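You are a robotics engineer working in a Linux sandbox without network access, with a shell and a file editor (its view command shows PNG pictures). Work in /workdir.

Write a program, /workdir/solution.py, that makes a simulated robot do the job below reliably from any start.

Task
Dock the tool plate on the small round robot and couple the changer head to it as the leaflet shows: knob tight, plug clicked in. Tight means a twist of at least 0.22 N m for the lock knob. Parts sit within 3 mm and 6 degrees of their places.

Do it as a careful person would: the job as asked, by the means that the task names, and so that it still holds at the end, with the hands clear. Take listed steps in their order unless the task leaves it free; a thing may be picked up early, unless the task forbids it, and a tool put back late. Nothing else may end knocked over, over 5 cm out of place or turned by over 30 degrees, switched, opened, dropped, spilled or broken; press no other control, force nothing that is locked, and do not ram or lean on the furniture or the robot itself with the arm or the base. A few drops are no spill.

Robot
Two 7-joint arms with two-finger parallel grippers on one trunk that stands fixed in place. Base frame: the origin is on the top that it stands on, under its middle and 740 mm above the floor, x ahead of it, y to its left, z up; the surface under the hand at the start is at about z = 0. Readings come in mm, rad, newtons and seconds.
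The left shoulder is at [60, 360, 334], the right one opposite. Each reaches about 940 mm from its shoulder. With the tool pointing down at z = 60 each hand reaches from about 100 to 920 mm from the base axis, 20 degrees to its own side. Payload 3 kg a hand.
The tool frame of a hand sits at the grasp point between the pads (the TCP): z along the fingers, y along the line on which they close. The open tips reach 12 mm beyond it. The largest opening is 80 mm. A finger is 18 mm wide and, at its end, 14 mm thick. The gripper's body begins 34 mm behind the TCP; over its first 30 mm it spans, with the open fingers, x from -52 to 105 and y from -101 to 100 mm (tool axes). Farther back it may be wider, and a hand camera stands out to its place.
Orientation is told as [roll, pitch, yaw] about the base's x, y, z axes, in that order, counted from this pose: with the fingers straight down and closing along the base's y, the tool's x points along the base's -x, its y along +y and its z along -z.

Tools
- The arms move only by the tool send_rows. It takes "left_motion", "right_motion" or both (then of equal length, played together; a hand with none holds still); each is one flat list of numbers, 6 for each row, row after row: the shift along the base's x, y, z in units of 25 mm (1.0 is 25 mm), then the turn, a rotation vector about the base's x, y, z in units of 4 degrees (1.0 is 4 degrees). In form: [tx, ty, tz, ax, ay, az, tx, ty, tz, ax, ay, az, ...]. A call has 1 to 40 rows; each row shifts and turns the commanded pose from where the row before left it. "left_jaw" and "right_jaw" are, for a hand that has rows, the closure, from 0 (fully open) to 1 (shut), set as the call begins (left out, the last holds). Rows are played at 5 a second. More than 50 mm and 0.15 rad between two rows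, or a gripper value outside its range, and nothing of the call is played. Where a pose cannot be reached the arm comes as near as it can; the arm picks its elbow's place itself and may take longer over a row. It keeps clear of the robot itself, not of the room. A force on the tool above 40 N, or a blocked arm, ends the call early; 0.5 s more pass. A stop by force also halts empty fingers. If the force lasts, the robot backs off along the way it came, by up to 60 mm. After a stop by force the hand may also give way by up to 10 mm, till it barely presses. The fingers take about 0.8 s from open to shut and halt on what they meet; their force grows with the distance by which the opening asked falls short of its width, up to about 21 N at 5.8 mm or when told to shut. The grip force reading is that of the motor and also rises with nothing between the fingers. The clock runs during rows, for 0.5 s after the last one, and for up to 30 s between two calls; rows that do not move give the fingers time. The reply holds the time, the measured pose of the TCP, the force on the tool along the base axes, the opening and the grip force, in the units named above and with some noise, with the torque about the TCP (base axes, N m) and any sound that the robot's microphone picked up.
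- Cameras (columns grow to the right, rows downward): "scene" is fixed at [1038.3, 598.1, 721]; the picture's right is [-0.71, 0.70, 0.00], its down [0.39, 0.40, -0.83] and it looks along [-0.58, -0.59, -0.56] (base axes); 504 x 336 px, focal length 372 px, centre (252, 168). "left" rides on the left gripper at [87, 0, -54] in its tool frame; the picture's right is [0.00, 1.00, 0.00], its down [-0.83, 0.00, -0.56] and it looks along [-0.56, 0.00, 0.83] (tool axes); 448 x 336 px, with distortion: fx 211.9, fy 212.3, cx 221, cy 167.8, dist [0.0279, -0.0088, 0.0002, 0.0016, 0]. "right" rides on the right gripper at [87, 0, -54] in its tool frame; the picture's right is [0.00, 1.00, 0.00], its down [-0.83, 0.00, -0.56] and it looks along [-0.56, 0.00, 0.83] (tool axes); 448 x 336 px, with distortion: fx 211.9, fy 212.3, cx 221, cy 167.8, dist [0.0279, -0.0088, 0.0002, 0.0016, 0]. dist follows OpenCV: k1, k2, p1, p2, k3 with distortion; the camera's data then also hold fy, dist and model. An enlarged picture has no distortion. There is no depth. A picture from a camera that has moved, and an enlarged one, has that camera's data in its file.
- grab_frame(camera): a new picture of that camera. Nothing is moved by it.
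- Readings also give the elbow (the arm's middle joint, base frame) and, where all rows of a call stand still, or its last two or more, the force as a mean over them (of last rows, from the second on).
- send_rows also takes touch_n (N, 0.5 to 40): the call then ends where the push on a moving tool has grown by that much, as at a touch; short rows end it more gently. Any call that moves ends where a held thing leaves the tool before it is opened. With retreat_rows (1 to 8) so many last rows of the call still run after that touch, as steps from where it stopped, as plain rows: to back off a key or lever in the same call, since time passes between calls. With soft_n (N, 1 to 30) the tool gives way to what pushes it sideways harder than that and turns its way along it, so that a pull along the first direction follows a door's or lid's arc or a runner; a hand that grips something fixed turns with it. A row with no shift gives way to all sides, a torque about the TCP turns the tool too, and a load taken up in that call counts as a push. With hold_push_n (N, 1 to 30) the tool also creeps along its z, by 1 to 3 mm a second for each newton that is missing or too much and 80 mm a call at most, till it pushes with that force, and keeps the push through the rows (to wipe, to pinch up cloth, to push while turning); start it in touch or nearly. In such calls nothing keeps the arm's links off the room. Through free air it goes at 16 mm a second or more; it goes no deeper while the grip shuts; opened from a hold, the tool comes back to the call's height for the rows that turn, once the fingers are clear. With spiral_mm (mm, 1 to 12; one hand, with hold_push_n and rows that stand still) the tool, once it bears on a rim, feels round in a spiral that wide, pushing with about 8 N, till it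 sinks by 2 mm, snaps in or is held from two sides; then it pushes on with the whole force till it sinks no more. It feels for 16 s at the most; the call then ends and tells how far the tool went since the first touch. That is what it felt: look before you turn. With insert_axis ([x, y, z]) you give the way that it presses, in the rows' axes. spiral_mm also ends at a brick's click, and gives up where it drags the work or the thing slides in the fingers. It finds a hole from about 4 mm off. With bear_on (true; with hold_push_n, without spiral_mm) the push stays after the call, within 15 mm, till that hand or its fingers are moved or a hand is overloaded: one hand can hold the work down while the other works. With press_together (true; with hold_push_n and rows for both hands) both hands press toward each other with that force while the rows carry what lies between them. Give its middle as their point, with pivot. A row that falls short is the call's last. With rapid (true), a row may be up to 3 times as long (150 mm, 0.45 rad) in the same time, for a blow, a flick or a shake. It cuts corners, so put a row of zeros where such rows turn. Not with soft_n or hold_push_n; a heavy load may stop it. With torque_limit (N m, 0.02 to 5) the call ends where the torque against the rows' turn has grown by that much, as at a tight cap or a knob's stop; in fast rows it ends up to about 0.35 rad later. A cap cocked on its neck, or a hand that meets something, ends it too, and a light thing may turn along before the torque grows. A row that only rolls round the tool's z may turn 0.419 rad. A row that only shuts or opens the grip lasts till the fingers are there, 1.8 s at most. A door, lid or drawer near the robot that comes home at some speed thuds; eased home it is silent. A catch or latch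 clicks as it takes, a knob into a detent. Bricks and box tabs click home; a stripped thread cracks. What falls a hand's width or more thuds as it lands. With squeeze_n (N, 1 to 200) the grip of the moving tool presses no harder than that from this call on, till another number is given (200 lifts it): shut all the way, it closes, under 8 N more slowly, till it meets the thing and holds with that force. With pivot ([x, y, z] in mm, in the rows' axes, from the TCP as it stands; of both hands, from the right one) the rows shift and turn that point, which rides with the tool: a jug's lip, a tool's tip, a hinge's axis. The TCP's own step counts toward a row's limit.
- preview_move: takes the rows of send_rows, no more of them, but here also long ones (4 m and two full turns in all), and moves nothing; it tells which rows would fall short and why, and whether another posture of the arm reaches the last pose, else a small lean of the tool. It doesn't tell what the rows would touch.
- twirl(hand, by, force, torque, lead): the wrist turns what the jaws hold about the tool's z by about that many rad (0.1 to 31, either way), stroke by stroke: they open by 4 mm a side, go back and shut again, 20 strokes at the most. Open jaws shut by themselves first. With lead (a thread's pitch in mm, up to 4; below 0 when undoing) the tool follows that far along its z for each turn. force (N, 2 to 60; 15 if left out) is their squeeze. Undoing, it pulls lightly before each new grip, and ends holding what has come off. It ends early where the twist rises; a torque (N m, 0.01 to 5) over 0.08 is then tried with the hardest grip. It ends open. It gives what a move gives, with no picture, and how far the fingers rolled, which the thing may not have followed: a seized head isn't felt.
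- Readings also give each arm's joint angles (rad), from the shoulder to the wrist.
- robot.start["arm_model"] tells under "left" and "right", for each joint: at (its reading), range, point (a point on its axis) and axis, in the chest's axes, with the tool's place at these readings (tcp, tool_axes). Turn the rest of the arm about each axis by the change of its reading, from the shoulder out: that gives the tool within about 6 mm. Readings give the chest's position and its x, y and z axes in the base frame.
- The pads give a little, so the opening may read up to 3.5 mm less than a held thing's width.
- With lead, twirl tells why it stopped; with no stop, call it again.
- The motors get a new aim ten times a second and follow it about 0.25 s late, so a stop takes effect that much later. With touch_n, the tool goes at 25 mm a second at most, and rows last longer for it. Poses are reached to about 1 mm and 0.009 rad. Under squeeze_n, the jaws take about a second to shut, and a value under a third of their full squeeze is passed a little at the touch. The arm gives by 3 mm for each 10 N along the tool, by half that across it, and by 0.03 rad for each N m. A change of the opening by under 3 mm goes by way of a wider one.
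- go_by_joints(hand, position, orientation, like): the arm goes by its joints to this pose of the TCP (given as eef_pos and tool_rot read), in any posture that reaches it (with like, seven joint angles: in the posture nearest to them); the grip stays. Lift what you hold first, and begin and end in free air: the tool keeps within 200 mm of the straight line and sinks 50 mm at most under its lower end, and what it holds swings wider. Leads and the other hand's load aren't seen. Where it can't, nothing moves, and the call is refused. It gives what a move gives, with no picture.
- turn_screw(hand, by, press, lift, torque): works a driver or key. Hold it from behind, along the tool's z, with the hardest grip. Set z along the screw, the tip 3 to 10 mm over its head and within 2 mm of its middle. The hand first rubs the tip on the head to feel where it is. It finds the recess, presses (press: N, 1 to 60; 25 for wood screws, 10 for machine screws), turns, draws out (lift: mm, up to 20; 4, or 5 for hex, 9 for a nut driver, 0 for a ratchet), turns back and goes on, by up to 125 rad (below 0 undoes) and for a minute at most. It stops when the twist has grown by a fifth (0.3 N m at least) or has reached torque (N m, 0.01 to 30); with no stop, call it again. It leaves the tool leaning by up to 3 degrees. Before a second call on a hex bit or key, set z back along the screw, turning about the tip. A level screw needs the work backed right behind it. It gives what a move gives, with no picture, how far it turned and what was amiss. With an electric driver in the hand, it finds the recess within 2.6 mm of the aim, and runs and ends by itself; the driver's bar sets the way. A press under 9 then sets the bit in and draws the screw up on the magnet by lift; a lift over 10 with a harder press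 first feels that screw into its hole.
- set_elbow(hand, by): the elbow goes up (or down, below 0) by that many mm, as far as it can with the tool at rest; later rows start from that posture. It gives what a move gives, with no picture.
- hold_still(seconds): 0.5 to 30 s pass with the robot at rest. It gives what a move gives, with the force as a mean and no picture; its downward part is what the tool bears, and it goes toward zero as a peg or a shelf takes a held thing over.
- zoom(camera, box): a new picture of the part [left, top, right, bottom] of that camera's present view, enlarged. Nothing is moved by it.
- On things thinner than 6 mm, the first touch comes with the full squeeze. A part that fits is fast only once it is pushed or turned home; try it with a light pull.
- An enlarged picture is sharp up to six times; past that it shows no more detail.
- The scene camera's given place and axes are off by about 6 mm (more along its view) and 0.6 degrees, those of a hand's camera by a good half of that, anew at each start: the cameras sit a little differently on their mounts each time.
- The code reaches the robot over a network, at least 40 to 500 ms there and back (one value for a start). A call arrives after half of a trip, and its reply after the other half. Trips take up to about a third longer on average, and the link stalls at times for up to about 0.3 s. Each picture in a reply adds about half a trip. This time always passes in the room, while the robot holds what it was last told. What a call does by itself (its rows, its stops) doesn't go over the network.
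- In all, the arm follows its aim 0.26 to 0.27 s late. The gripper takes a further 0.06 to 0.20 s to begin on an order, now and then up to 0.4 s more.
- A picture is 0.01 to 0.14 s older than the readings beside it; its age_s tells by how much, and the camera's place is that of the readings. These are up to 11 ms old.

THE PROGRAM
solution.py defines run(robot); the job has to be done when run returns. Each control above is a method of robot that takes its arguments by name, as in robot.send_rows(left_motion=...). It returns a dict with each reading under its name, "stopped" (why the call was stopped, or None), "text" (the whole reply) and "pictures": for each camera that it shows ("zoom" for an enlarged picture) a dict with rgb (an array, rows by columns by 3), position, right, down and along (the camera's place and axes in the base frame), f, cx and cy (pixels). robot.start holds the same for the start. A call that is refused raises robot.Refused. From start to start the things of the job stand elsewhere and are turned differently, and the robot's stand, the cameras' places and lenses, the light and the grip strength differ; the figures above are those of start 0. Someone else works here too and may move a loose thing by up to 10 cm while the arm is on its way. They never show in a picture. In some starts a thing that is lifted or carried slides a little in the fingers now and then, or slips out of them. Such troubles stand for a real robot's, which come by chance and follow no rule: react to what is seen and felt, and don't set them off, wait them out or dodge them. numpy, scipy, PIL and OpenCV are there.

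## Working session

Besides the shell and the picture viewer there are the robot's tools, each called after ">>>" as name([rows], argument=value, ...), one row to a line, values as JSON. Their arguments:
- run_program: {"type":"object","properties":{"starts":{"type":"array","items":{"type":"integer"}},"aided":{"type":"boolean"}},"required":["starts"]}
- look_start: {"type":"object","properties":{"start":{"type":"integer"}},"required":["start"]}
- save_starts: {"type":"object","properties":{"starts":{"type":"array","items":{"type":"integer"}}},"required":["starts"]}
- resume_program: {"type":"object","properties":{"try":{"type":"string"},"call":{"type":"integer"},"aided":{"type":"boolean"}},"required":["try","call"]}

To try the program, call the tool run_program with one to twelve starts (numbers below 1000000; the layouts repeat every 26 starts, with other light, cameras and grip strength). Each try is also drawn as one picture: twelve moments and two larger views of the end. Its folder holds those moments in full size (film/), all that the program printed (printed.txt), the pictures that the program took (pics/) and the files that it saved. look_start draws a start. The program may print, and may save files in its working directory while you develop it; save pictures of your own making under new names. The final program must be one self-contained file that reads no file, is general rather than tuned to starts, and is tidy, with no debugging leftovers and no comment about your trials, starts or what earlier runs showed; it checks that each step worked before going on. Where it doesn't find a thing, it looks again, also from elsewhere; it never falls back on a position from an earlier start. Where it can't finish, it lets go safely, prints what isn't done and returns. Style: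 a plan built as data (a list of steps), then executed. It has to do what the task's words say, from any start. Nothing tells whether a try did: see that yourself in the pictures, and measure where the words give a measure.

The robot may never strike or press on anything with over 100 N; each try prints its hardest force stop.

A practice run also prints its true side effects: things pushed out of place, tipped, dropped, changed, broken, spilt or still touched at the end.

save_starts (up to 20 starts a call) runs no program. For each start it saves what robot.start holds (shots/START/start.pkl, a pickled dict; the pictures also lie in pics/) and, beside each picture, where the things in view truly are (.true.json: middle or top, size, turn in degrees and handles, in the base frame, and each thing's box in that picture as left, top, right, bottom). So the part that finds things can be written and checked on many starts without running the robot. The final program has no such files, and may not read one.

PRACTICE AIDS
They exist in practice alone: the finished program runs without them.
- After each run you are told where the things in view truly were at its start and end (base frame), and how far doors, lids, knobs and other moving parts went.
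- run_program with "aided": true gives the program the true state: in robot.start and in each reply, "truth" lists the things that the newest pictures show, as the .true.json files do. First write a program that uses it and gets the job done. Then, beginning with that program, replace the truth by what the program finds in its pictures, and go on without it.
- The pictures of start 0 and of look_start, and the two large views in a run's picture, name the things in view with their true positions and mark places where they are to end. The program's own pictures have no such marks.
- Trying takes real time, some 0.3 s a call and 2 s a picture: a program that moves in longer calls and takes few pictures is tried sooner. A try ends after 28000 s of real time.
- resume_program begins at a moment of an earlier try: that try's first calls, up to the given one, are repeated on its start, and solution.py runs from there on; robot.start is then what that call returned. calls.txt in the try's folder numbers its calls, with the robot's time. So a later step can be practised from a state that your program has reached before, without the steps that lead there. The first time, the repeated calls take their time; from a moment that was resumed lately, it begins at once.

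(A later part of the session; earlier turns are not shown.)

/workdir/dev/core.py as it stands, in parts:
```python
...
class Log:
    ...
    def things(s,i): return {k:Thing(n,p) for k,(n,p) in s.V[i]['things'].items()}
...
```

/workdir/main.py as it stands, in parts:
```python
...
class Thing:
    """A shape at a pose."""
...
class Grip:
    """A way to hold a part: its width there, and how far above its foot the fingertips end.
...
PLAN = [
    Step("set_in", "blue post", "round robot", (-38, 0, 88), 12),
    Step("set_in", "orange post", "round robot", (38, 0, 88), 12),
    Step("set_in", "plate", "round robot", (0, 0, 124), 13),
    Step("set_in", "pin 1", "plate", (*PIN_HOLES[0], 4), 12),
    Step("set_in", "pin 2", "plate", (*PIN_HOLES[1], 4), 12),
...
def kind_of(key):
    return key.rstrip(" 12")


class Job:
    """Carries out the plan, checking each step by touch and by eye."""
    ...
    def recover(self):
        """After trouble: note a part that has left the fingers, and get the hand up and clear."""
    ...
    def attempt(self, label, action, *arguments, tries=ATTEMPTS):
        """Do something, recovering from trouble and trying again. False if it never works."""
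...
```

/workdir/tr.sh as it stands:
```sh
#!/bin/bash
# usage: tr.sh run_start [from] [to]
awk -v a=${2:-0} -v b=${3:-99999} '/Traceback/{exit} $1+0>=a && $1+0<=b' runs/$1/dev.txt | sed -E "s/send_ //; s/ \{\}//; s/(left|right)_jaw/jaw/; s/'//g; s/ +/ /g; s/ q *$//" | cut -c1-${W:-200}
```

```bash
cd /workdir && cat > dev/resume.py <<'EOF'

# ======================= DEV: resume shim (cases in dev/resume.txt: run folder per line)
def _run(spy):
    st=spy.start; t=st['time_s']; best=None
    for run_ in open('/workdir/dev/resume.txt').read().split():
        L=pickle.load(open('/workdir/runs/%s/log.pkl'%run_,'rb'))
        for n,h,k,rep in L['moves']:
            d=abs(rep['time_s']-t)*0.2+np.abs(np.r_[np.subtract(rep['left_eef_pos'],st['left_eef_pos']),np.subtract(rep['right_eef_pos'],st['right_eef_pos'])]).sum()
            if best is None or d<best[0]: best=(d,run_,rep['time_s'])
        del L
    L=pickle.load(open('/workdir/runs/%s/log.pkl'%best[1],'rb')); print('resumed',best)
    S=min([s for s in L['snaps'] if s['t']>=best[2]-0.01],key=lambda s:s['t'])
    spy.start=spy._r.start={**L['start'],**{k:v for k,v in st.items() if k not in('pictures','arm_model')}}
    job=Job(spy); CUR['job']=job
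    job.things.update({k:Thing(n,p) for k,(n,p) in S['things'].items()}); job.world.table=S['table']; job.world.known_free=S['free']
    for a in job.arms:
        a.camera.mount,a.camera.bias=S['cams'][a.side]; a.aim=a.tool
        if a.side==S['arm']: job.arm=a
    if S['held']: job.held_key=S['held'][0]; job.held=Thing(kind_of(job.held_key),S['held'][1]); job.grip=Grip(**S['held'][2])
    cur=[s['args'][0] for s in L['snaps'] if s['name'] in('set_in','screw_on','click_in') and s['t']<=S['t']][-1]
    remaining=PLAN[[s.part for s in PLAN].index(cur):][:int(open('/workdir/dev/resume_n.txt').read())]; del L
    try:
        job.recover()
        while remaining and job.attempt(remaining[0].part, getattr(job, remaining[0].action), remaining[0]):
            print(f"{remaining.pop(0).part}: done")
    finally:
        job.attempt("hands clear", job.stand_back, tries=2)
        print("Not done: " + ", ".join(step.part for step in remaining) if remaining else "The job is done.")
EOF
echo 1 > dev/resume_n.txt
for s in 133 134 149 132 141 137; do echo == $s; grep -n "FORCED" runs/025_start$s/dev.txt | tail -1; t=$(grep "FORCED" runs/025_start$s/dev.txt | tail -1 | awk '{print $1}'); W=160 ./tr.sh 025_start$s $t $(echo "$t+7"|bc); awk -v t=$t '$2>=t && $2<t+7' runs/025_start$s/calls.txt; done
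```

```text
== 133
465: 478.0 FORCED DROP knob [ 557. -124.  215.   95.    0.]
 478.0 FORCED DROP knob [ 557. -124. 215. 95. 0.]
 478.0 r 3 {jaw: 0.46} [498.7, -79.1, 216.9] [0.1, 0.3, 74.6] F [0.3, -0.5, -1.5] w 43.5
 479.4 r 3 {jaw: 1.0} [499.9, -79.2, 216.4] [0.2, 0.3, 74.8] F [0.2, 0.1, -0.1] w 0.1
 481.2 TROUBLE approach forced
 481.2 TROUBLE line_up forced
 481.2 TROUBLE screw_on forced
 481.2 recover
 481.2 screw_on knob
 481.2 line_up knob
 481.2 fetch knob
 481.2 find knob
 481.2 inspect knob knob@[500.7, -79.9, 174.0] y179.8 t0.0 s0.00
 481.2 r 3 {jaw: 0.0} [512.5, -63.2, 317.9] [-0.1, -0.1, 59.9] F [-0.3, -0.3, 0.3] w 79.9
 483.2 pic 55 right
 483.2 => inspect NOT THERE cpu 0.6
 483.2 r 5 {jaw: 0.0} [500.8, -103.2, 244.6] [0.0, 0.0, 90.0] F [-0.5, 0.5, -0.2] w 79.9
 486.4 pic 56 right
 486.4 pic 57 right
 486.4 inspect knob knob@[561.2, -132.4, 117.2] y118.7 t90.0 s0.73
 486.4 r 2 {jaw: 0.0} [556.9, -107.5, 248.7] [0.2, 0.0, 90.0] F [0.4, 0.0, -0.2] w 79.9
 490.2 pic 58 right
 490.2 => inspect knob@[552.1, -117.5, 117.2] y-61.2 t90.0 s0.67 cpu 1.8
 490.2 => find cpu 3.9
 490.2 approach 55
 490.2 r 21 {jaw: 0.31} [560.0, -131.5, 173.4] [-0.2, 49.9, -58.3] F [-0.6, 1.0, -0.3] w 54.9 q [0.2, 0.4, -0.1, 2.0, 0.9, 1.3, 0.7] 
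 499.6 => approach right c112 [562.0, -133.0, 117.0, -58.0, 50.0] w35 dFalse cpu 0.3
 499.6 pick knob right c112 [562.0, -133.0, 117.0, -58.0, 50.0] w35 dFalse
 499.6 look_again knob
 499.6 pic 59 right
 499.6 => look_again knob@[551.3, -117.7, 117.2] y-61.7 t90.0 s0.78 cpu 0.1
 499.6 r 1 [558.9, -131.9, 164.2] [-0.2, 49.9, -58.1] F [-0.7, 0.4, -0.1] w 54.9
 501.1 r 1 [560.8, -133.3, 164.3] [-0.2, 49.9, -58.6] F [-0.6, -0.2, 0.2] w 54.9
 502.1 r 10 {touch_n: 6} [561.1, -133.4, 117.0] [-0.2, 49.9, -58.6] F [0.3, 0.8, 0.1] w 54.9
 504.9 look_again knob
 504.9 pic 60 right
 504.9 => look_again knob@[551.4, -117.8, 117.2] y-61.6 t90.0 s0.75 cpu 0.1
 504.9 r 1 [561.1, -133.4, 117.2] [0.7, 49.9, -57.4] F [0.3, -0.2, -0.1] w 54.9
 506.5 r 3 {jaw: 1.0} [561.6, -133.1, 117.1] [0.3, 49.9, -57.9] F [-0.3, -0.5, -0.2] w 34.1
 507.9 r 3 [561.4, -132.9, 171.7] [0.3, 49.9, -57.9] F [0.4, 0.5, 0.0] w 34.1
 509.2 set_down knob
 509.2 approach 30
 509.2 r 32 [210.2, -140.7, 45.5] [-0.1, 49.9, 120.0] F [-0.4, -0.9, 0.5] w 34.1 q [0.8, 0.3, 0.5, 2.7, -0.9, 1.1, -0.0] 
 530.9 => approach right c5 [211.0, -140.0, 17.0, 120.0, 50.0] wNone dTrue cpu 1.3
 530.9 look_in_hand
 530.9 pic 61 right
 530.9 => look_in_hand knob@[12.0, -0.0, 15.4] y180.0 t140.6 s0.68 lean 39.4 cpu 1.6
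 530.9 r 17 {touch_n: 3} [211.5, -138.0, 18.2] [-0.3, 50.9, 119.7] F [-0.8, 0.7, 0.6] w 34.1 q [0.8, 0.5, 0.4, 2.6, -0.9, 1.1, 0.0] TOUCH 
 537.3 let_go 
 537.3 r 3 {jaw: 0.41} [211.5, -138.1, 18.2] [-0.3, 50.9, 119.7] F [-0.5, -0.3, -1.7] w 47.3
 538.7 r 3 [210.5, -138.8, 73.1] [0.5, 50.8, 120.4] F [0.5, -0.2, 0.5] w 47.3
 540.1 => set_down cpu 16.0
 540.1 find knob
 540.1 approach 55
 540.1 r 1 {jaw: 0.31} [210.5, -140.2, 71.8] [0.2, 49.7, 120.0] F [-0.2, -0.2, 0.0] w 55.1
 542.8 => approach right c99 [211.0, -140.0, 17.0, 120.0, 50.0] w35 dFalse cpu 0.2
 542.8 pick knob right c99 [211.0, -140.0, 17.0, 120.0, 50.0] w35 dFalse
 542.8 look_again knob
 542.8 pic 62 right
 542.8 => look_again knob@[221.3, -154.2, 17.2] y116.4 t90.0 s0.79 cpu 0.1
 542.8 r 1 [212.3, -139.1, 64.0] [0.2, 49.8, 120.0] F [-0.2, 1.0, 0.5] w 55.1
 544.4 r 10 {touch_n: 6} [212.3, -139.6, 16.7] [0.2, 49.8, 120.1] F [0.0, -0.3, -0.6] w 55.1
 547.1 look_again knob
 547.1 pic 63 right
 547.1 => look_again knob@[221.0, -154.5, 17.2] y116.5 t90.0 s0.71 cpu 0.2
 547.1 r 1 [212.2, -139.6, 16.7] [0.2, 50.2, 120.0] F [0.7, -0.4, -0.4] w 55.1
 548.7 r 3 {jaw: 1.0} [211.8, -139.0, 16.7] [0.2, 50.2, 120.0] F [0.0, -1.2, -0.3] w 34.3
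 550.4 r 3 [212.4, -139.2, 72.5] [0.2, 50.2, 120.0] F [0.6, 1.1, -0.3] w 34.3
 551.8 set_down knob
 551.8 approach 30
 551.8 r 1 [211.0, -141.9, 46.5] [0.2, 50.3, 120.1] F [-0.7, -0.2, 0.6] w 34.3
 574.4 => approach right c5 [211.0, -140.0, 17.0, 120.0, 50.0] wNone dTrue cpu 0.3
 574.4 look_in_hand
 574.4 pic 64 right
 574.4 => look_in_hand knob@[11.9, -0.5, 13.8] y180.0 t140.4 s0.79 lean 39.6 cpu 1.5
 574.4 r 17 {touch_n: 3} [210.9, -140.1, 16.7] [0.1, 50.3, 120.0] F [-0.1, -0.8, 0.5] w 34.3 q [0.8, 0.5, 0.4, 2.6, -0.9, 1.1, 0.0] TOUCH 
 580.6 let_go 
 580.6 r 3 {jaw: 0.41} [210.9, -140.1, 16.7] [-0.7, 50.2, 119.4] F [-0.4, -0.2, 0.3] w 47.4
 582.1 r 3 [210.7, -141.3, 72.1] [0.0, 50.5, 120.1] F [0.1, -0.7, 1.0] w 47.4
 583.6 => set_down cpu 23.0
 583.6 find knob
 583.6 approach 55
 583.6 r 1 {jaw: 0.31} [210.9, -141.2, 72.1] [0.0, 50.0, 120.1] F [0.2, 0.4, -0.1] w 55.0
 586.2 => approach right c99 [211.0, -140.0, 17.0, 120.0, 50.0] w35 dFalse cpu 0.2
 586.2 pick knob right c99 [211.0, -140.0, 17.0, 120.0, 50.0] w35 dFalse
 586.2 look_again knob
 586.2 pic 65 right
 586.2 => look_again knob@[220.5, -155.7, 17.2] y116.4 t90.0 s0.80 cpu 0.2
 586.2 r 1 [210.5, -140.3, 64.3] [0.0, 50.1, 120.1] F [0.7, 0.0, 0.1] w 55.0
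 587.8 r 10 {touch_n: 6} [211.2, -139.9, 17.0] [-0.1, 50.1, 119.4] F [0.1, -0.5, 0.2] w 55.0
 590.6 look_again knob
 590.6 pic 66 right
 590.6 => look_again knob@[219.4, -156.4, 17.2] y116.7 t90.0 s0.47 cpu 0.1
 590.6 r 1 [210.1, -140.5, 17.0] [-0.1, 50.1, 120.0] F [-0.4, 0.3, 0.5] w 55.0
 592.1 r 3 {jaw: 1.0} [210.2, -140.3, 16.7] [-0.1, 50.1, 119.9] F [-0.3, 0.5, 0.8] w 34.2
 593.9 r 3 [210.9, -140.9, 71.5] [-0.1, 50.1, 120.0] F [0.6, -0.3, -0.3] w 34.2
 595.3 set_down knob
 595.3 approach 30
 595.3 r 1 [210.7, -138.3, 46.0] [-0.1, 50.1, 120.0] F [-0.4, -0.5, -0.7] w 34.2
 616.2 => approach right c5 [211.0, -140.0, 17.0, 120.0, 50.0] wNone dTrue cpu 0.2
 616.2 look_in_hand
 616.2 pic 67 right
 616.2 => look_in_hand knob@[12.5, -0.3, 14.2] y180.0 t140.4 s0.77 lean 39.6 cpu 1.1
 616.2 r 17 {touch_n: 3} [211.0, -138.9, 16.6] [-0.1, 50.1, 119.9] F [0.3, 0.8, 0.0] w 34.2 q [0.8, 0.5, 0.4, 2.6, -0.9, 1.1, 0.0] TOUCH 
 621.9 let_go 
 621.9 r 3 {jaw: 0.41} [211.0, -138.9, 16.6] [-0.1, 50.1, 119.9] F [0.6, 0.8, -0.8] w 47.3
 623.4 r 3 [211.9, -140.4, 72.1] [-0.1, 50.0, 120.0] F [-0.2, -0.2, -0.4] w 47.3
 624.8 => set_down cpu 20.9
 624.8 find knob
 624.8 approach 55
 624.8 r 1 {jaw: 0.31} [210.8, -140.9, 72.0] [-0.1, 50.1, 119.9] F [-1.0, 0.3, -0.2] w 55.2
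 627.4 => approach right c99 [211.0, -140.0, 17.0, 120.0, 50.0] w35 dFalse cpu 0.2
 627.4 pick knob right c99 [211.0, -140.0, 17.0, 120.0, 50.0] w35 dFalse
 627.4 look_again knob
 627.4 pic 68 right
 627.4 => look_again knob@[220.5, -155.0, 17.2] y116.6 t90.0 s0.82 cpu 0.1
 627.4 r 1 [211.3, -139.7, 64.0] [-0.1, 50.1, 119.9] F [0.5, -0.1, 0.4] w 55.2
 629.1 r 10 {touch_n: 6} [212.0, -138.5, 18.2] [-0.2, 50.1, 119.9] F [0.6, 0.1, -0.1] w 55.2
 631.9 look_again knob
 631.9 pic 69 right
 631.9 => look_again knob@[220.3, -154.8, 17.2] y116.7 t90.0 s0.71 cpu 0.1
 631.9 r 1 [210.8, -139.2, 18.4] [-0.1, 50.1, 119.9] F [0.1, -0.1, 0.8] w 55.2
 633.4 r 3 {jaw: 1.0} [211.3, -139.3, 17.1] [-0.1, 50.1, 119.9] F [0.5, -0.1, -0.5] w 34.1
 634.9 r 3 [210.3, -138.9, 72.5] [-0.1, 50.1, 119.9] F [0.3, -0.5, 0.1] w 34.1
 636.3 set_down knob
 636.3 approach 30
 636.3 r 1 [210.4, -139.9, 46.5] [-0.2, 50.2, 119.9] F [0.3, 0.2, -0.6] w 34.1
 655.3 => approach right c5 [211.0, -140.0, 17.0, 120.0, 50.0] wNone dTrue cpu 0.2
 655.3 look_in_hand
 655.3 pic 70 right
 655.3 => look_in_hand knob@[11.5, -0.4, 14.1] y180.0 t141.3 s0.85 lean 38.7 cpu 1.1
 655.3 r 17 {touch_n: 3} [211.2, -140.4, 17.2] [0.5, 51.1, 120.4] F [0.5, 1.6, 0.7] w 34.1 q [0.8, 0.5, 0.4, 2.6, -0.9, 1.1, 0.0] TOUCH 
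 660.9 let_go 
 660.9 r 3 {jaw: 0.41} [210.7, -140.8, 17.1] [-0.3, 51.1, 119.8] F [-0.4, -1.2, -0.4] w 47.2
 662.2 r 3 [210.1, -141.3, 72.7] [-0.2, 51.0, 119.9] F [0.2, 0.0, 0.0] w 47.2
 663.6 => set_down cpu 18.9
 663.6 find knob
 663.6 approach 55
 663.6 r 1 {jaw: 0.31} [211.5, -140.4, 72.4] [-0.2, 50.2, 119.9] F [1.0, 0.9, -0.3] w 55.2
 666.0 => approach right c99 [211.0, -140.0, 17.0, 120.0, 50.0] w35 dFalse cpu 0.2
 666.0 pick knob right c99 [211.0, -140.0, 17.0, 120.0, 50.0] w35 dFalse
 666.0 look_again knob
 666.0 pic 71 right
 666.0 => look_again knob@[220.7, -156.4, 17.2] y116.4 t90.0 s0.82 cpu 0.2
 666.0 r 1 [212.5, -140.1, 64.5] [-0.2, 50.3, 119.4] F [0.2, 0.8, -0.6] w 55.2
 667.5 r 10 {touch_n: 6} [210.7, -139.9, 17.1] [-0.2, 50.3, 119.4] F [-0.8, -0.2, -0.6] w 55.2
 670.4 look_again knob
 670.4 pic 72 right
 670.4 => look_again knob@[219.6, -156.8, 17.2] y117.2 t90.0 s0.52 cpu 0.1
 670.4 r 1 [210.5, -141.6, 17.3] [-0.1, 49.8, 120.3] F [-0.7, 0.3, 0.4] w 55.2
 671.8 r 3 {jaw: 1.0} [210.6, -141.5, 17.2] [-0.1, 49.8, 120.2] F [-0.2, 0.4, -0.2] w 34.3
 673.6 r 3 [210.4, -141.5, 71.6] [0.5, 50.0, 120.9] F [-0.5, -0.4, 1.0] w 34.3
 675.0 set_down knob
 675.0 approach 30
 675.0 r 1 [210.6, -139.9, 46.8] [-0.1, 49.7, 119.7] F [0.0, -0.3, 0.4] w 34.3
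 704.7 => approach right c5 [211.0, -140.0, 17.0, 120.0, 50.0] wNone dTrue cpu 0.3
 704.7 look_in_hand
 704.7 pic 73 right
 704.7 => look_in_hand knob@[11.3, -0.2, 13.9] y180.0 t140.2 s0.76 lean 39.8 cpu 1.5
 704.7 r 17 {touch_n: 3} [211.7, -139.3, 17.0] [-0.2, 50.2, 119.7] F [-0.5, -0.4, 0.6] w 34.3 q [0.8, 0.5, 0.4, 2.6, -0.9, 1.1, 0.0] TOUCH 
 710.6 let_go 
 710.6 r 3 {jaw: 0.41} [210.8, -139.7, 17.1] [0.6, 50.2, 120.3] F [-0.4, -0.9, 0.0] w 47.3
 712.0 r 3 [212.3, -140.8, 72.2] [0.6, 50.1, 120.3] F [0.5, -0.2, -0.6] w 47.3
 713.4 => set_down cpu 30.0
 713.4 find knob
 713.4 approach 55
 713.4 r 1 {jaw: 0.31} [212.3, -140.5, 72.1] [-0.2, 50.2, 119.6] F [-0.3, -0.6, 0.1] w 55.0
 716.1 => approach right c99 [211.0, -140.0, 17.0, 120.0, 50.0] w35 dFalse cpu 0.3
 716.1 pick knob right c99 [211.0, -140.0, 17.0, 120.0, 50.0] w35 dFalse
 716.1 look_again knob
 716.1 pic 74 right
 716.1 => look_again knob@[220.2, -154.9, 17.2] y116.0 t90.0 s0.78 cpu 0.2
 716.1 r 1 [211.7, -140.0, 64.4] [-0.2, 50.2, 119.6] F [-0.8, 0.1, 0.2] w 55.0
 717.8 r 10 {touch_n: 6} [211.0, -139.6, 18.0] [-0.1, 49.8, 119.6] F [-0.2, 0.6, -0.6] w 55.0
 720.5 look_again knob
 720.5 pic 75 right
 720.5 => look_again knob@[219.9, -155.2, 17.2] y116.2 t90.0 s0.71 cpu 0.2
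 720.5 r 1 [210.8, -138.9, 17.6] [-0.1, 49.8, 119.6] F [0.1, 0.1, 0.6] w 55.0
 722.0 r 3 {jaw: 1.0} [210.8, -139.0, 17.5] [-0.1, 49.8, 119.6] F [0.0, 0.2, -0.1] w 34.2
 723.8 r 3 [211.6, -140.1, 72.5] [-0.1, 49.7, 119.6] F [0.2, 0.8, -0.8] w 34.2
 725.1 set_down knob
 725.1 approach 30
 725.1 r 1 [209.9, -140.0, 46.3] [0.1, 50.0, 120.0] F [-0.8, 0.3, 0.4] w 34.2
 740.5 => approach right c5 [211.0, -140.0, 17.0, 120.0, 50.0] wNone dTrue cpu 0.1
 740.5 look_in_hand
 740.5 pic 76 right
 740.5 => look_in_hand knob@[12.0, -0.1, 14.4] y180.0 t139.9 s0.81 lean 40.1 cpu 0.8
 740.5 r 17 {touch_n: 3} [210.5, -139.5, 17.3] [0.1, 50.0, 120.1] F [-0.5, 0.8, 0.3] w 34.2 q [0.8, 0.5, 0.4, 2.6, -0.9, 1.1, 0.0] TOUCH 
 745.9 let_go 
 745.9 r 3 {jaw: 0.41} [210.5, -139.5, 17.2] [0.1, 50.0, 120.1] F [-0.1, 0.0, -0.4] w 47.0
 747.2 r 3 [210.0, -140.3, 72.2] [0.0, 49.8, 120.1] F [0.8, -0.5, -0.2] w 47.0
 748.6 => set_down cpu 14.9
 748.6 TROUBLE fetch no good grip on the knob
 748.6 TROUBLE line_up no good grip on the knob
 748.6 TROUBLE screw_on no good grip on the knob
 748.6 recover
 748.6 r 6 {touch_n: 15} [209.6, -139.8, 127.8] [0.0, 49.9, 120.1] F [0.5, 0.4, 0.0] w 47.0
 751.6 screw_on knob
 751.6 line_up knob
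 751.6 fetch knob
 751.6 find knob
 751.6 approach 55
 751.6 r 2 {jaw: 0.31} [211.6, -140.6, 73.7] [0.0, 50.0, 120.0] F [0.5, 0.4, -0.5] w 55.2
 753.5 => approach right c99 [211.0, -140.0, 17.0, 120.0, 50.0] w35 dFalse cpu 0.1
 753.5 pick knob right c99 [211.0, -140.0, 17.0, 120.0, 50.0] w35 dFalse
 753.5 look_again knob
 753.5 pic 77 right
 753.5 => look_again knob@[220.5, -155.4, 17.2] y116.2 t90.0 s0.78 cpu 0.1
 753.5 r 1 [212.0, -140.7, 64.4] [0.0, 50.0, 120.0] F [0.1, -0.1, -0.9] w 55.2
 755.0 r 10 {touch_n: 6} [211.5, -139.6, 17.5] [0.0, 50.0, 119.5] F [0.5, -0.5, 0.0] w 55.2
 757.8 look_again knob
 757.8 pic 78 right
 757.8 => look_again knob@[220.1, -155.7, 17.2] y116.4 t90.0 s0.71 cpu 0.1
 757.8 r 1 [210.2, -140.6, 17.6] [0.0, 50.0, 120.1] F [0.2, -0.5, 0.1] w 55.2
 759.2 r 1 [211.3, -139.8, 16.5] [0.0, 50.0, 119.5] F [-0.1, 0.3, -0.4] w 55.2
 760.2 r 3 {jaw: 1.0} [211.4, -139.8, 16.5] [0.0, 50.0, 119.5] F [0.1, -0.3, -0.1] w 34.1
 761.9 r 3 [212.7, -140.4, 71.3] [0.1, 50.0, 119.6] F [0.4, -0.2, -0.1] w 34.1
 763.3 set_down knob
 763.3 approach 30
 763.3 r 1 [212.2, -140.8, 46.7] [-0.1, 50.1, 119.8] F [0.2, 0.2, -0.8] w 34.1
 776.8 => approach right c5 [211.0, -140.0, 17.0, 120.0, 50.0] wNone dTrue cpu 0.1
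 776.8 look_in_hand
 776.8 pic 79 right
 776.8 => look_in_hand knob@[12.1, -0.1, 13.3] y180.0 t140.4 s0.79 lean 39.6 cpu 0.8
 776.8 r 18 {touch_n: 3} [210.6, -139.4, 16.7] [-0.1, 50.1, 119.7] F [-0.7, -0.3, 1.6] w 34.1 q [0.8, 0.5, 0.4, 2.6, -0.9, 1.1, 0.0] TOUCH 
 782.2 let_go 
 782.2 r 3 {jaw: 0.41} [210.5, -139.3, 16.6] [-0.1, 50.6, 119.7] F [-0.7, 0.8, 0.0] w 47.3
 783.6 r 3 [210.1, -139.5, 71.5] [-0.1, 50.5, 119.8] F [-0.4, 0.4, 0.6] w 47.3
 784.9 => set_down cpu 13.1
 784.9 find knob
 784.9 approach 55
 784.9 r 1 {jaw: 0.31} [211.7, -140.0, 72.5] [-0.1, 50.1, 120.2] F [-0.6, -0.6, -0.4] w 55.3
 787.2 => approach right c99 [211.0, -140.0, 17.0, 120.0, 50.0] w35 dFalse cpu 0.1
 787.2 pick knob right c99 [211.0, -140.0, 17.0, 120.0, 50.0] w35 dFalse
 787.2 look_again knob
 787.2 pic 80 right
 787.2 => look_again knob@[220.2, -155.1, 17.2] y116.1 t90.0 s0.81 cpu 0.1
 787.2 r 1 [211.8, -138.3, 64.6] [-0.1, 50.1, 119.7] F [0.1, 0.0, 0.1] w 55.3
 788.7 r 1 [211.7, -140.0, 63.6] [0.0, 50.1, 119.8] F [0.6, -1.0, 0.2] w 55.3
 789.6 r 10 {touch_n: 6} [211.6, -140.8, 17.6] [-0.1, 50.2, 119.2] F [0.3, 0.7, 0.1] w 55.3
 792.4 look_again knob
 792.4 pic 81 right
 792.4 => look_again knob@[219.9, -155.3, 17.2] y116.4 t90.0 s0.74 cpu 0.1
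 792.4 r 1 [211.1, -140.2, 17.7] [0.7, 50.2, 120.3] F [0.9, 0.4, -0.4] w 55.3
 793.8 r 3 {jaw: 1.0} [210.3, -141.0, 17.8] [0.1, 50.2, 119.8] F [-0.3, 0.8, 0.1] w 34.1
 795.7 r 3 [211.6, -141.9, 73.0] [0.1, 50.1, 119.8] F [0.2, 0.2, -0.4] w 34.1
 797.1 set_down knob
 797.1 approach 30
 797.1 r 1 [212.2, -142.0, 47.4] [0.0, 50.2, 119.8] F [0.4, -0.4, 0.0] w 34.1
 811.0 => approach right c5 [211.0, -141.0, 18.0, 120.0, 50.0] wNone dTrue cpu 0.1
 811.0 look_in_hand
 811.0 pic 82 right
 811.0 => look_in_hand knob@[10.2, -0.2, 14.0] y180.0 t140.4 s0.83 lean 39.6 cpu 0.8
 811.0 r 17 {touch_n: 3} [210.6, -140.2, 17.7] [0.0, 50.2, 119.8] F [-0.2, 0.1, 0.1] w 34.1 q [0.8, 0.5, 0.5, 2.6, -0.9, 1.1, 0.0] TOUCH 
 816.4 let_go 
 816.4 r 3 {jaw: 0.41} [211.4, -139.8, 17.9] [0.0, 50.2, 119.8] F [0.4, 0.3, 0.2] w 47.4
 817.9 r 3 [210.8, -140.3, 71.6] [0.1, 50.1, 119.9] F [-0.3, 0.5, -0.3] w 47.4
 819.3 => set_down cpu 13.5
 819.3 find knob
 819.3 approach 55
 819.3 r 1 {jaw: 0.31} [212.2, -140.3, 71.5] [0.1, 50.2, 120.3] F [-0.3, 0.4, -0.2] w 55.2
 821.6 => approach right c99 [211.0, -140.0, 17.0, 120.0, 50.0] w35 dFalse cpu 0.1
 821.6 pick knob right c99 [211.0, -140.0, 17.0, 120.0, 50.0] w35 dFalse
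< truncated lines 265-2638 >
...s
1044.8 TROUBLE fetch the pin 2 is not where it was
1044.8 TROUBLE line_up the pin 2 is not where it was
1044.8 TROUBLE set_in the pin 2 is not where it was
1044.8 recover
1044.8 r 6 {touch_n: 15} [232.6, 101.4, 71.2] [0.0, -30.0, -124.4] F [-0.3, -0.2, 0.2] w 39.4
1048.1 set_in pin 2
1048.1 line_up pin 2
1048.1 fetch pin 2
1048.1 find pin 2
1048.1 r 16 {jaw: 0.0} [274.2, 24.1, 233.1] [-0.1, -14.8, 119.8] F [0.1, -0.3, 0.6] w 80.1 q [0.5, -0.2, 0.5, 2.6, 0.5, 0.7, -1.5] 
1052.5 pic 61 right
1052.5 pic 62 right
1052.5 inspect pin 2 pin@[295.4, 303.8, 6.0] y158.1 t90.0 s0.71
1052.5 r 17 {jaw: 0.0} [254.4, 264.6, 123.7] [0.1, 20.3, -119.9] F [-0.9, -0.4, 0.0] w 80.1 q [0.8, 0.6, 0.5, 2.0, -0.9, 0.4, -2.3] 
1071.4 pic 63 right
1071.4 => inspect NOT THERE cpu 0.5
1071.4 inspect pin 2 pin@[216.6, 82.1, 6.0] y63.1 t90.0 s0.57
1071.4 go_by r 0 {hand: right, position: [252.9811011404576, 264.1278589197653, 124.94413899363764], orientation: [0.0005982994633941807, 0.3505465670975769, -2
1073.6 go_by r 0 {hand: right, position: [252.9811011404576, 264.1278589197653, 124.94413899363764], orientation: [0.0005982994633941807, 0.3505465670975769, -2
1074.8 r 5 {jaw: 0.0} [217.8, 83.5, 138.7] [-0.2, 0.0, -119.9] F [0.4, -0.4, -0.8] w 80.1
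1076.7 pic 64 right
1076.7 => inspect NOT THERE cpu 2.6
1076.7 inspect pin 2 pin@[189.5, 23.3, 24.0] y-138.6 t90.0 s0.55
1076.7 r 5 {jaw: 0.0} [190.2, 19.6, 158.5] [0.1, -15.0, -150.1] F [-0.5, 0.1, -0.2] w 80.1
1081.2 pic 65 right
1081.2 => inspect NOT THERE cpu 3.2
1081.2 inspect pin 2 pin@[103.3, 141.7, 24.0] y26.0 t90.0 s0.51
1081.2 r 7 {jaw: 0.0} [84.1, 99.3, 144.2] [0.3, 20.0, -120.0] F [-0.1, 0.7, 0.2] w 80.1
1086.7 pic 66 right
1086.7 => inspect pin@[116.3, 145.0, 18.0] y0.0 t0.0 s0.58 cpu 4.5
1086.7 => find cpu 25.0
1086.7 approach 55
1086.7 park left 35
1086.7 l 5 [368.4, -8.5, 470.1] [0.1, 0.0, 39.7] F [-1.2, 0.8, 0.1] w 0.1
1099.3 go_by l 0 {hand: left, position: [368.4266368546772, -7.940932887976578, 470.03000000000003], orientation: [0.0005999996313186262, -1.077657739489979e-06
1100.8 go_by r 0 {hand: right, position: [84.25299090078934, 100.10957041535309, 143.69413899363764], orientation: [0.0015000154601119142, 0.34904629021279754, 
1102.2 r 2 {jaw: 0.6} [84.9, 99.4, 207.0] [-0.1, 19.9, -120.1] F [-0.3, 0.4, -0.3] w 32.3
1103.4 go_by r 0 {hand: right, position: [84.44709363055254, 99.89669929074716, 207.62863243184876], orientation: [-0.0003003547761792902, 0.3484327757597523, -
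1104.7 r 8 {jaw: 0.6} [116.5, 145.1, 102.5] [0.0, 0.0, -120.3] F [0.2, 0.3, 0.0] w 32.3
1107.0 => approach right c33 [116.0, 145.0, 46.0, 240.0, 0.0] w12 dTrue cpu 1.8
1107.0 pick pin 2 right c33 [116.0, 145.0, 46.0, 240.0, 0.0] w12 dTrue
1107.0 look_again pin 2
1107.0 pic 67 right
1107.0 TROUBLE look_again the pin 2 is not where it was
1107.0 TROUBLE pick the pin 2 is not where it was
1107.0 TROUBLE fetch the pin 2 is not where it was
1107.0 TROUBLE line_up the pin 2 is not where it was
1107.0 TROUBLE set_in the pin 2 is not where it was
1107.0 recover
1107.0 set_in pin 2
1107.0 line_up pin 2
1107.0 fetch pin 2
1107.0 find pin 2
1107.0 park left 35
1107.0 l 6 [511.8, 199.1, 472.1] [0.1, 0.1, 70.1] F [-0.6, 0.2, 0.1] w 0.1
1110.7 r 13 {jaw: 0.0} [193.2, 103.8, 232.3] [0.1, -15.1, 149.7] F [-0.1, -0.4, 0.3] w 80.0 q [1.4, -0.1, -0.2, 2.4, 0.4, 0.7, -1.6] 
1114.2 pic 68 right
1114.2 pic 69 right
1114.2 inspect pin 2 pin@[101.0, 146.2, 24.0] y16.6 t90.0 s0.50
1114.2 r 19 {jaw: 0.0} [83.0, 105.1, 144.9] [0.0, 20.0, -119.7] F [-0.2, 0.0, -0.4] w 80.0 q [1.5, 0.1, -0.1, 2.6, -0.9, 0.2, -1.9] 
1131.2 pic 70 right
1131.2 => inspect pin@[116.7, 145.9, 18.0] y0.0 t0.0 s0.62 cpu 5.2
1131.2 => find cpu 17.3
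1131.2 approach 55
1131.2 park left 35
1131.2 l 6 [367.4, -8.9, 466.3] [0.2, -0.2, 39.9] F [0.4, 0.0, -0.7] w 0.1
1144.3 r 10 {jaw: 0.6} [116.3, 146.7, 101.0] [-0.1, -0.3, -119.8] F [0.8, -0.7, 0.2] w 32.0
1147.2 => approach right c33 [117.0, 146.0, 45.0, 240.0, 0.0] w12 dTrue cpu 1.8
1147.2 pick pin 2 right c33 [117.0, 146.0, 45.0, 240.0, 0.0] w12 dTrue
1147.2 look_again pin 2
1147.2 pic 71 right
1147.2 TROUBLE look_again the pin 2 is not where it was
1147.2 TROUBLE pick the pin 2 is not where it was
1147.2 TROUBLE fetch the pin 2 is not where it was
1147.2 TROUBLE line_up the pin 2 is not where it was
1147.2 TROUBLE set_in the pin 2 is not where it was
1147.2 recover
1147.2 set_in pin 2
1147.2 line_up pin 2
1147.2 fetch pin 2
1147.2 find pin 2
1147.2 park left 35
1147.2 l 6 [511.8, 196.8, 469.7] [-0.2, -0.1, 70.1] F [-0.5, 0.7, 0.1] w 0.1
1150.5 r 13 {jaw: 0.0} [191.1, 103.3, 231.0] [0.0, -15.2, 149.9] F [-0.1, 0.1, 0.2] w 79.6 q [1.5, -0.1, -0.3, 2.4, 0.4, 0.7, -1.6] 
1154.0 pic 72 right
1154.0 pic 73 right
1154.0 inspect pin 2 pin@[101.2, 145.8, 24.0] y16.4 t90.0 s0.50
1154.0 r 19 {jaw: 0.0} [79.5, 104.6, 144.9] [0.2, 20.1, -120.2] F [0.8, -0.6, 0.0] w 79.6 q [1.6, 0.1, -0.2, 2.6, -0.9, 0.2, -1.9] 
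1171.0 pic 74 right
1171.0 => inspect pin@[116.4, 145.9, 18.0] y0.0 t0.0 s0.59 cpu 4.9
1171.0 => find cpu 16.8
1171.0 approach 55
1171.0 park left 35
1171.0 l 6 [368.4, -9.3, 468.1] [0.1, 0.1, 39.9] F [0.1, 0.4, 0.2] w 0.1
1183.0 r 10 {jaw: 0.6} [117.2, 147.6, 100.0] [-0.1, 0.1, -119.8] F [0.1, -0.1, -0.1] w 32.2
1185.9 => approach right c33 [116.0, 146.0, 45.0, 240.0, 0.0] w12 dTrue cpu 1.4
1185.9 pick pin 2 right c33 [116.0, 146.0, 45.0, 240.0, 0.0] w12 dTrue
1185.9 look_again pin 2
1185.9 pic 75 right
1185.9 TROUBLE look_again the pin 2 is not where it was
1185.9 TROUBLE pick the pin 2 is not where it was
1185.9 TROUBLE fetch the pin 2 is not where it was
1185.9 TROUBLE line_up the pin 2 is not where it was
1185.9 TROUBLE set_in the pin 2 is not where it was
1185.9 recover
1185.9 set_in pin 2
1185.9 line_up pin 2
1185.9 fetch pin 2
1185.9 find pin 2
1185.9 park left 35
1185.9 l 6 [509.9, 195.3, 472.1] [-0.2, 0.4, 70.2] F [0.1, 0.2, -0.2] w 0.1
1189.0 r 13 {jaw: 0.0} [192.1, 103.1, 230.5] [0.1, -14.8, 149.9] F [0.5, -0.1, -0.3] w 79.9 q [1.6, -0.1, -0.4, 2.4, 0.3, 0.7, -1.6] 
1192.5 pic 76 right
1192.5 pic 77 right
1192.5 inspect pin 2 pin@[101.0, 145.8, 24.0] y16.7 t90.0 s0.50
1192.5 r 19 {jaw: 0.0} [80.5, 105.2, 143.4] [-0.1, 20.0, -120.2] F [0.0, -0.2, -1.6] w 79.9 q [1.7, 0.1, -0.3, 2.6, -0.8, 0.2, -1.9] 
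1210.0 pic 78 right
1210.0 => inspect pin@[116.3, 145.9, 18.0] y0.0 t0.0 s0.60 cpu 4.2
1210.0 => find cpu 16.7
1210.0 approach 55
1210.0 park left 35
1210.0 l 6 [370.2, -8.4, 468.2] [0.0, -0.2, 40.1] F [0.3, 0.3, -0.4] w 0.1
1220.7 r 10 {jaw: 0.6} [117.0, 145.8, 98.4] [-0.1, -0.1, -119.9] F [-0.4, 0.4, 1.3] w 32.5
1223.7 => approach right c33 [116.0, 146.0, 46.0, 240.0, 0.0] w12 dTrue cpu 1.2
1223.7 pick pin 2 right c33 [116.0, 146.0, 46.0, 240.0, 0.0] w12 dTrue
1223.7 look_again pin 2
1223.7 pic 79 right
1223.7 TROUBLE look_again the pin 2 is not where it was
1223.7 TROUBLE pick the pin 2 is not where it was
1223.7 TROUBLE fetch the pin 2 is not where it was
1223.7 TROUBLE line_up the pin 2 is not where it was
1223.7 TROUBLE set_in the pin 2 is not where it was
1223.7 recover
1223.7 set_in pin 2
1223.7 line_up pin 2
1223.7 fetch pin 2
1223.7 find pin 2
1223.7 park left 35
1223.7 l 6 [509.9, 196.3, 470.8] [0.1, 0.1, 69.8] F [-0.7, -0.5, 0.6] w 0.1
1227.5 r 9 {jaw: 0.0} [168.4, 115.5, 192.2] [-0.2, -10.5, 177.7] F [1.0, 0.2, 0.3] w 80.0
1230.2 r 4 {jaw: 0.0} [192.5, 102.4, 232.5] [0.1, -15.0, 149.9] F [0.3, -1.1, 0.4] w 80.0
1231.8 pic 80 right
1231.8 pic 81 right
1231.8 inspect pin 2 pin@[101.2, 145.7, 24.0] y16.4 t90.0 s0.50
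1231.8 r 19 {jaw: 0.0} [81.2, 103.3, 143.6] [-0.1, 20.1, -120.1] F [-0.1, 0.0, -0.1] w 80.0 q [1.9, 0.1, -0.4, 2.6, -0.8, 0.1, -1.9] 
1249.3 pic 82 right
1249.3 => inspect pin@[116.5, 145.8, 18.0] y0.0 t0.0 s0.63 cpu 4.7
1249.3 => find cpu 17.2
1249.3 approach 55
1249.3 park left 35
1249.3 l 6 [369.6, -9.8, 471.1] [0.1, 0.1, 39.9] F [0.1, -0.1, 0.3] w 0.1
1260.8 r 10 {jaw: 0.6} [114.3, 148.1, 100.4] [0.0, 0.0, -119.9] F [-0.4, -0.3, 0.6] w 32.2
1263.7 go_by r 0 {hand: right, position: [115.5178276933194, 146.78809447440176, 100.47], orientation: [0.0, 0.0, -2.0939765716752374], like: [1.730016496476471
1265.1 go_by r 0 {hand: right, position: [115.5178276933194, 146.78809447440176, 100.47], orientation: [0.0, 0.0, -2.0939765716752374], like: [1.460655328022730
1266.4 => approach right c33 [116.0, 146.0, 45.0, 240.0, 0.0] w12 dTrue cpu 1.0
1266.4 pick pin 2 right c33 [116.0, 146.0, 45.0, 240.0, 0.0] w12 dTrue
1266.4 look_again pin 2
1266.4 pic 83 right
1266.4 TROUBLE look_again the pin 2 is not where it was
1266.4 TROUBLE pick the pin 2 is not where it was
1266.4 TROUBLE fetch the pin 2 is not where it was
1266.4 TROUBLE line_up the pin 2 is not where it was
1266.4 TROUBLE set_in the pin 2 is not where it was
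1266.4 recover
1266.4 set_in pin 2
1266.4 line_up pin 2
1266.4 fetch pin 2
1266.4 find pin 2
1266.4 park left 35
1266.4 l 6 [512.2, 195.9, 472.0] [0.0, 0.2, 69.9] F [0.7, -0.7, 0.1] w 0.1
1269.6 r 13 {jaw: 0.0} [193.0, 103.4, 231.7] [0.0, -15.1, 149.8] F [-0.3, 0.3, 0.2] w 79.4 q [1.4, -0.1, -0.1, 2.4, 0.4, 0.7, -1.7] 
1273.1 pic 84 right
1273.1 pic 85 right
1273.1 inspect pin 2 pin@[101.1, 146.2, 24.0] y16.5 t90.0 s0.50
1273.1 r 19 {jaw: 0.0} [80.1, 105.4, 141.7] [0.2, 20.1, -119.8] F [-0.1, 0.4, -0.5] w 79.4 q [1.4, 0.1, 0.1, 2.6, -0.9, 0.2, -1.9] 
1293.5 pic 86 right
1293.5 => inspect pin@[116.5, 145.9, 18.0] y0.0 t0.0 s0.58 cpu 4.0
1293.5 => find cpu 19.2
1293.5 approach 55
1293.5 park left 35
1293.5 l 6 [366.6, -6.3, 468.7] [-0.1, -0.4, 39.8] F [0.3, 0.5, -0.2] w 0.1
1303.2 go_by r 0 {hand: right, position: [81.26830300490866, 105.26707164366799, 142.94413899363764], orientation: [0.0008990435513176465, 0.34964709956064177, 
1304.3 r 2 {jaw: 0.6} [81.9, 106.0, 207.6] [0.1, 20.0, -119.8] F [-0.7, 0.2, -0.1] w 32.5
1306.0 go_by r 0 {hand: right, position: [81.45781210343607, 105.4869501505676, 207.63363243184875], orientation: [0.0006002436382721577, 0.34945359068465387, -
1307.0 r 2 {jaw: 0.6} [93.0, 118.5, 241.2] [-0.1, 13.5, -119.8] F [0.2, 0.2, -0.8] w 32.5
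1308.2 r 6 {jaw: 0.6} [114.1, 147.6, 100.9] [0.0, -0.1, -119.9] F [-0.6, -0.3, 1.2] w 32.5
1310.3 => approach right c33 [117.0, 146.0, 46.0, 240.0, 0.0] w12 dTrue cpu 1.7
1310.3 pick pin 2 right c33 [117.0, 146.0, 46.0, 240.0, 0.0] w12 dTrue
1310.3 look_again pin 2
1310.3 pic 87 right
1310.3 TROUBLE look_again the pin 2 is not where it was
1310.3 TROUBLE pick the pin 2 is not where it was
1310.3 TROUBLE fetch the pin 2 is not where it was
1310.3 TROUBLE line_up the pin 2 is not where it was
1310.3 TROUBLE set_in the pin 2 is not where it was
1310.3 recover
1310.3 set_in pin 2
1310.3 line_up pin 2
1310.3 fetch pin 2
1310.3 find pin 2
1310.3 park left 35
1310.3 l 6 [510.7, 197.2, 470.3] [0.0, 0.0, 70.1] F [-0.2, -0.4, 0.2] w 0.1
1314.7 r 13 {jaw: 0.0} [192.4, 102.3, 232.5] [0.0, -15.1, 149.8] F [-0.4, -0.1, 0.0] w 79.9 q [1.4, -0.1, -0.2, 2.4, 0.4, 0.7, -1.7] 
1318.2 pic 88 right
1318.2 pic 89 right
1318.2 inspect pin 2 pin@[101.1, 146.0, 24.0] y16.3 t90.0 s0.50
1318.2 r 19 {jaw: 0.0} [82.5, 104.1, 145.0] [0.1, 19.9, -119.7] F [-1.0, -0.9, 0.5] w 79.9 q [1.5, 0.1, -0.1, 2.6, -0.9, 0.2, -1.9] 
1335.4 pic 90 right
1335.4 => inspect pin@[116.5, 145.8, 18.0] y0.0 t0.0 s0.60 cpu 3.9
1335.4 => find cpu 16.4
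1335.4 approach 55
1335.4 park left 35
1335.4 l 6 [368.8, -4.8, 468.7] [0.0, 0.0, 40.1] F [0.1, 0.2, -0.5] w 0.1
1346.0 r 10 {jaw: 0.6} [116.1, 145.6, 101.1] [0.0, -0.2, -120.2] F [0.1, 0.1, -0.3] w 32.2
1348.9 => approach right c33 [116.0, 146.0, 46.0, 240.0, 0.0] w12 dTrue cpu 1.2
1348.9 pick pin 2 right c33 [116.0, 146.0, 46.0, 240.0, 0.0] w12 dTrue
1348.9 look_again pin 2
1348.9 pic 91 right
1348.9 TROUBLE look_again the pin 2 is not where it was
1348.9 TROUBLE pick the pin 2 is not where it was
1348.9 TROUBLE fetch the pin 2 is not where it was
1348.9 TROUBLE line_up the pin 2 is not where it was
1348.9 TROUBLE set_in the pin 2 is not where it was
1348.9 recover
1348.9 set_in pin 2
1348.9 line_up pin 2
1348.9 fetch pin 2
1348.9 find pin 2
1348.9 park left 35
1348.9 l 6 [512.7, 194.3, 470.8] [0.1, 0.0, 70.0] F [-0.2, 0.8, -0.1] w 0.1
1352.8 r 13 {jaw: 0.0} [193.6, 102.8, 231.0] [0.0, -15.0, 149.9] F [-0.3, 0.2, 0.6] w 80.2 q [1.5, -0.1, -0.3, 2.4, 0.4, 0.7, -1.7] 
1356.3 pic 92 right
1356.3 pic 93 right
1356.3 inspect pin 2 pin@[100.9, 145.7, 24.0] y16.8 t90.0 s0.50
1356.3 r 19 {jaw: 0.0} [80.0, 106.0, 141.1] [0.0, 20.0, -120.0] F [0.8, 0.1, -1.1] w 80.2 q [1.6, 0.1, -0.2, 2.6, -0.9, 0.2, -1.9] 
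1371.2 pic 94 right
1371.2 => inspect pin@[116.5, 145.9, 18.0] y0.0 t0.0 s0.60 cpu 3.0
1371.2 => find cpu 12.7
1371.2 approach 55
1371.2 park left 35
1371.2 l 6 [366.5, -7.4, 469.6] [0.1, -0.1, 39.9] F [0.5, -0.6, -1.3] w 0.1
1380.6 r 10 {jaw: 0.6} [115.5, 144.6, 100.4] [0.1, 0.1, -120.0] F [0.2, 0.2, 0.2] w 32.4
1383.5 => approach right c33 [116.0, 146.0, 45.0, 240.0, 0.0] w12 dTrue cpu 1.0
1383.5 pick pin 2 right c33 [116.0, 146.0, 45.0, 240.0, 0.0] w12 dTrue
1383.5 look_again pin 2
1383.5 pic 95 right
1383.5 TROUBLE look_again the pin 2 is not where it was
1383.5 TROUBLE pick the pin 2 is not where it was
1383.5 TROUBLE fetch the pin 2 is not where it was
1383.5 TROUBLE line_up the pin 2 is not where it was
1383.5 TROUBLE set_in the pin 2 is not where it was
1383.5 recover
1383.5 set_in pin 2
1383.5 line_up pin 2
1383.5 fetch pin 2
1383.5 find pin 2
1383.5 park left 35
1383.5 l 6 [509.1, 195.3, 469.5] [0.0, 0.3, 70.0] F [0.2, 0.0, 0.0] w 0.1
1386.5 r 13 {jaw: 0.0} [193.1, 103.9, 231.5] [0.0, -15.0, 149.7] F [-0.3, 0.0, 0.0] w 80.0 q [1.6, -0.1, -0.4, 2.4, 0.3, 0.7, -1.6] 
1390.0 pic 96 right
1390.0 pic 97 right
1390.0 inspect pin 2 pin@[101.1, 146.0, 24.0] y16.7 t90.0 s0.50
1390.0 r 19 {jaw: 0.0} [83.5, 106.6, 143.0] [0.0, 20.3, -120.0] F [0.2, -0.1, 1.0] w 80.0 q [1.7, 0.1, -0.2, 2.6, -0.9, 0.2, -1.9] 
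1405.4 pic 98 right
1405.4 => inspect pin@[116.7, 145.9, 18.0] y0.0 t0.0 s0.62 cpu 3.5
1405.4 => find cpu 13.7
1405.4 approach 55
1405.4 park left 35
1405.4 l 6 [368.8, -7.7, 470.3] [-0.1, -0.1, 40.0] F [-0.1, -0.7, 0.9] w 0.1
1415.0 r 10 {jaw: 0.6} [114.9, 144.5, 99.7] [0.1, -0.2, -119.9] F [1.0, 0.4, 0.4] w 32.1
1417.9 => approach right c33 [117.0, 146.0, 45.0, 240.0, 0.0] w12 dTrue cpu 1.0
1417.9 pick pin 2 right c33 [117.0, 146.0, 45.0, 240.0, 0.0] w12 dTrue
1417.9 look_again pin 2
1417.9 pic 99 right
1417.9 TROUBLE look_again the pin 2 is not where it was
1417.9 TROUBLE pick the pin 2 is not where it was
1417.9 TROUBLE fetch the pin 2 is not where it was
1417.9 TROUBLE line_up the pin 2 is not where it was
1417.9 TROUBLE set_in the pin 2 is not where it was
1417.9 stand_back
1417.9 recover
1417.9 park right 35
1417.9 r 3 [116.3, 145.4, 155.1] [0.1, 0.1, -119.8] F [0.6, 0.0, -0.2] w 32.1
566 992.9 s send_rows
567 994.2 s send_rows
568 996.1 s send_rows
569 996.6 s preview_move
570 998.5 s send_rows
571 998.6 s zoom
572 998.9 s zoombash: bc: command not found
bash: bc: command not found
bash: bc: command not found
bash: bc: command not found
bash: bc: command not found
bash: bc: command not found
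```

```bash
cd /workdir && W=170 ./tr.sh 025_start137 995 1110 | grep -v "^ *[0-9.]* [lr] " | head -60
```

```text
 996.1 TROUBLE approach forced
 996.1 TROUBLE set_down forced
 996.1 TROUBLE line_up forced
 996.1 TROUBLE set_in forced
 996.1 recover
 996.1 set_in pin 2
 996.1 line_up pin 2
 996.1 fetch pin 2
 996.1 find pin 2
 998.5 pic 55 right
 998.5 pic 56 right
 998.5 inspect pin 2 pin@[295.9, 303.5, 6.0] y158.9 t90.0 s0.69
 998.5 park left 35
1015.1 go_by l 0 {hand: left, position: [478.12704392818955, 211.92074995148278, 469.28763636363635], orientation: [6.879549713234567e-08, 0.00015272725300397028, 0.79389
1016.7 go_by l 0 {hand: left, position: [478.12704392818955, 211.92074995148278, 469.28763636363635], orientation: [6.879549713234567e-08, 0.00015272725300397028, 0.79389
1025.0 pic 57 right
1025.0 => inspect NOT THERE cpu 1.7
1025.0 inspect pin 2 pin@[236.1, 99.5, -0.0] y0.0 t0.0 s0.52
1028.2 pic 58 right
1028.2 => inspect pin@[233.8, 114.2, 6.0] y-91.1 t90.0 s0.52 cpu 2.6
1028.2 => find cpu 17.8
1028.2 approach 55
1040.7 => approach right c131 [234.0, 106.0, 17.0, 236.0, -30.0] w19.096862223441917 dFalse cpu 0.2
1040.7 pick pin 2 right c131 [234.0, 106.0, 17.0, 236.0, -30.0] w19.096862223441917 dFalse
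1040.7 look_again pin 2
1040.7 pic 59 right
1040.7 => look_again pin@[232.2, 109.1, 6.0] y-91.3 t90.0 s0.79 cpu 0.1
1044.8 look_again pin 2
1044.8 pic 60 right
1044.8 TROUBLE look_again the pin 2 is not where it was
1044.8 TROUBLE pick the pin 2 is not where it was
1044.8 TROUBLE fetch the pin 2 is not where it was
1044.8 TROUBLE line_up the pin 2 is not where it was
1044.8 TROUBLE set_in the pin 2 is not where it was
1044.8 recover
1048.1 set_in pin 2
1048.1 line_up pin 2
1048.1 fetch pin 2
1048.1 find pin 2
1052.5 pic 61 right
1052.5 pic 62 right
1052.5 inspect pin 2 pin@[295.4, 303.8, 6.0] y158.1 t90.0 s0.71
1071.4 pic 63 right
1071.4 => inspect NOT THERE cpu 0.5
1071.4 inspect pin 2 pin@[216.6, 82.1, 6.0] y63.1 t90.0 s0.57
1071.4 go_by r 0 {hand: right, position: [252.9811011404576, 264.1278589197653, 124.94413899363764], orientation: [0.0005982994633941807, 0.3505465670975769, -2.093678129
1073.6 go_by r 0 {hand: right, position: [252.9811011404576, 264.1278589197653, 124.94413899363764], orientation: [0.0005982994633941807, 0.3505465670975769, -2.093678129
1076.7 pic 64 right
1076.7 => inspect NOT THERE cpu 2.6
1076.7 inspect pin 2 pin@[189.5, 23.3, 24.0] y-138.6 t90.0 s0.55
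1081.2 pic 65 right
1081.2 => inspect NOT THERE cpu 3.2
1081.2 inspect pin 2 pin@[103.3, 141.7, 24.0] y26.0 t90.0 s0.51
1086.7 pic 66 right
1086.7 => inspect pin@[116.3, 145.0, 18.0] y0.0 t0.0 s0.58 cpu 4.5
1086.7 => find cpu 25.0
1086.7 approach 55
1086.7 park left 35
1099.3 go_by l 0 {hand: left, position: [368.4266368546772, -7.940932887976578, 470.03000000000003], orientation: [0.0005999996313186262, -1.077657739489979e-06, 0.696592
1100.8 go_by r 0 {hand: right, position: [84.25299090078934, 100.10957041535309, 143.69413899363764], orientation: [0.0015000154601119142, 0.34904629021279754, -2.0942765
```

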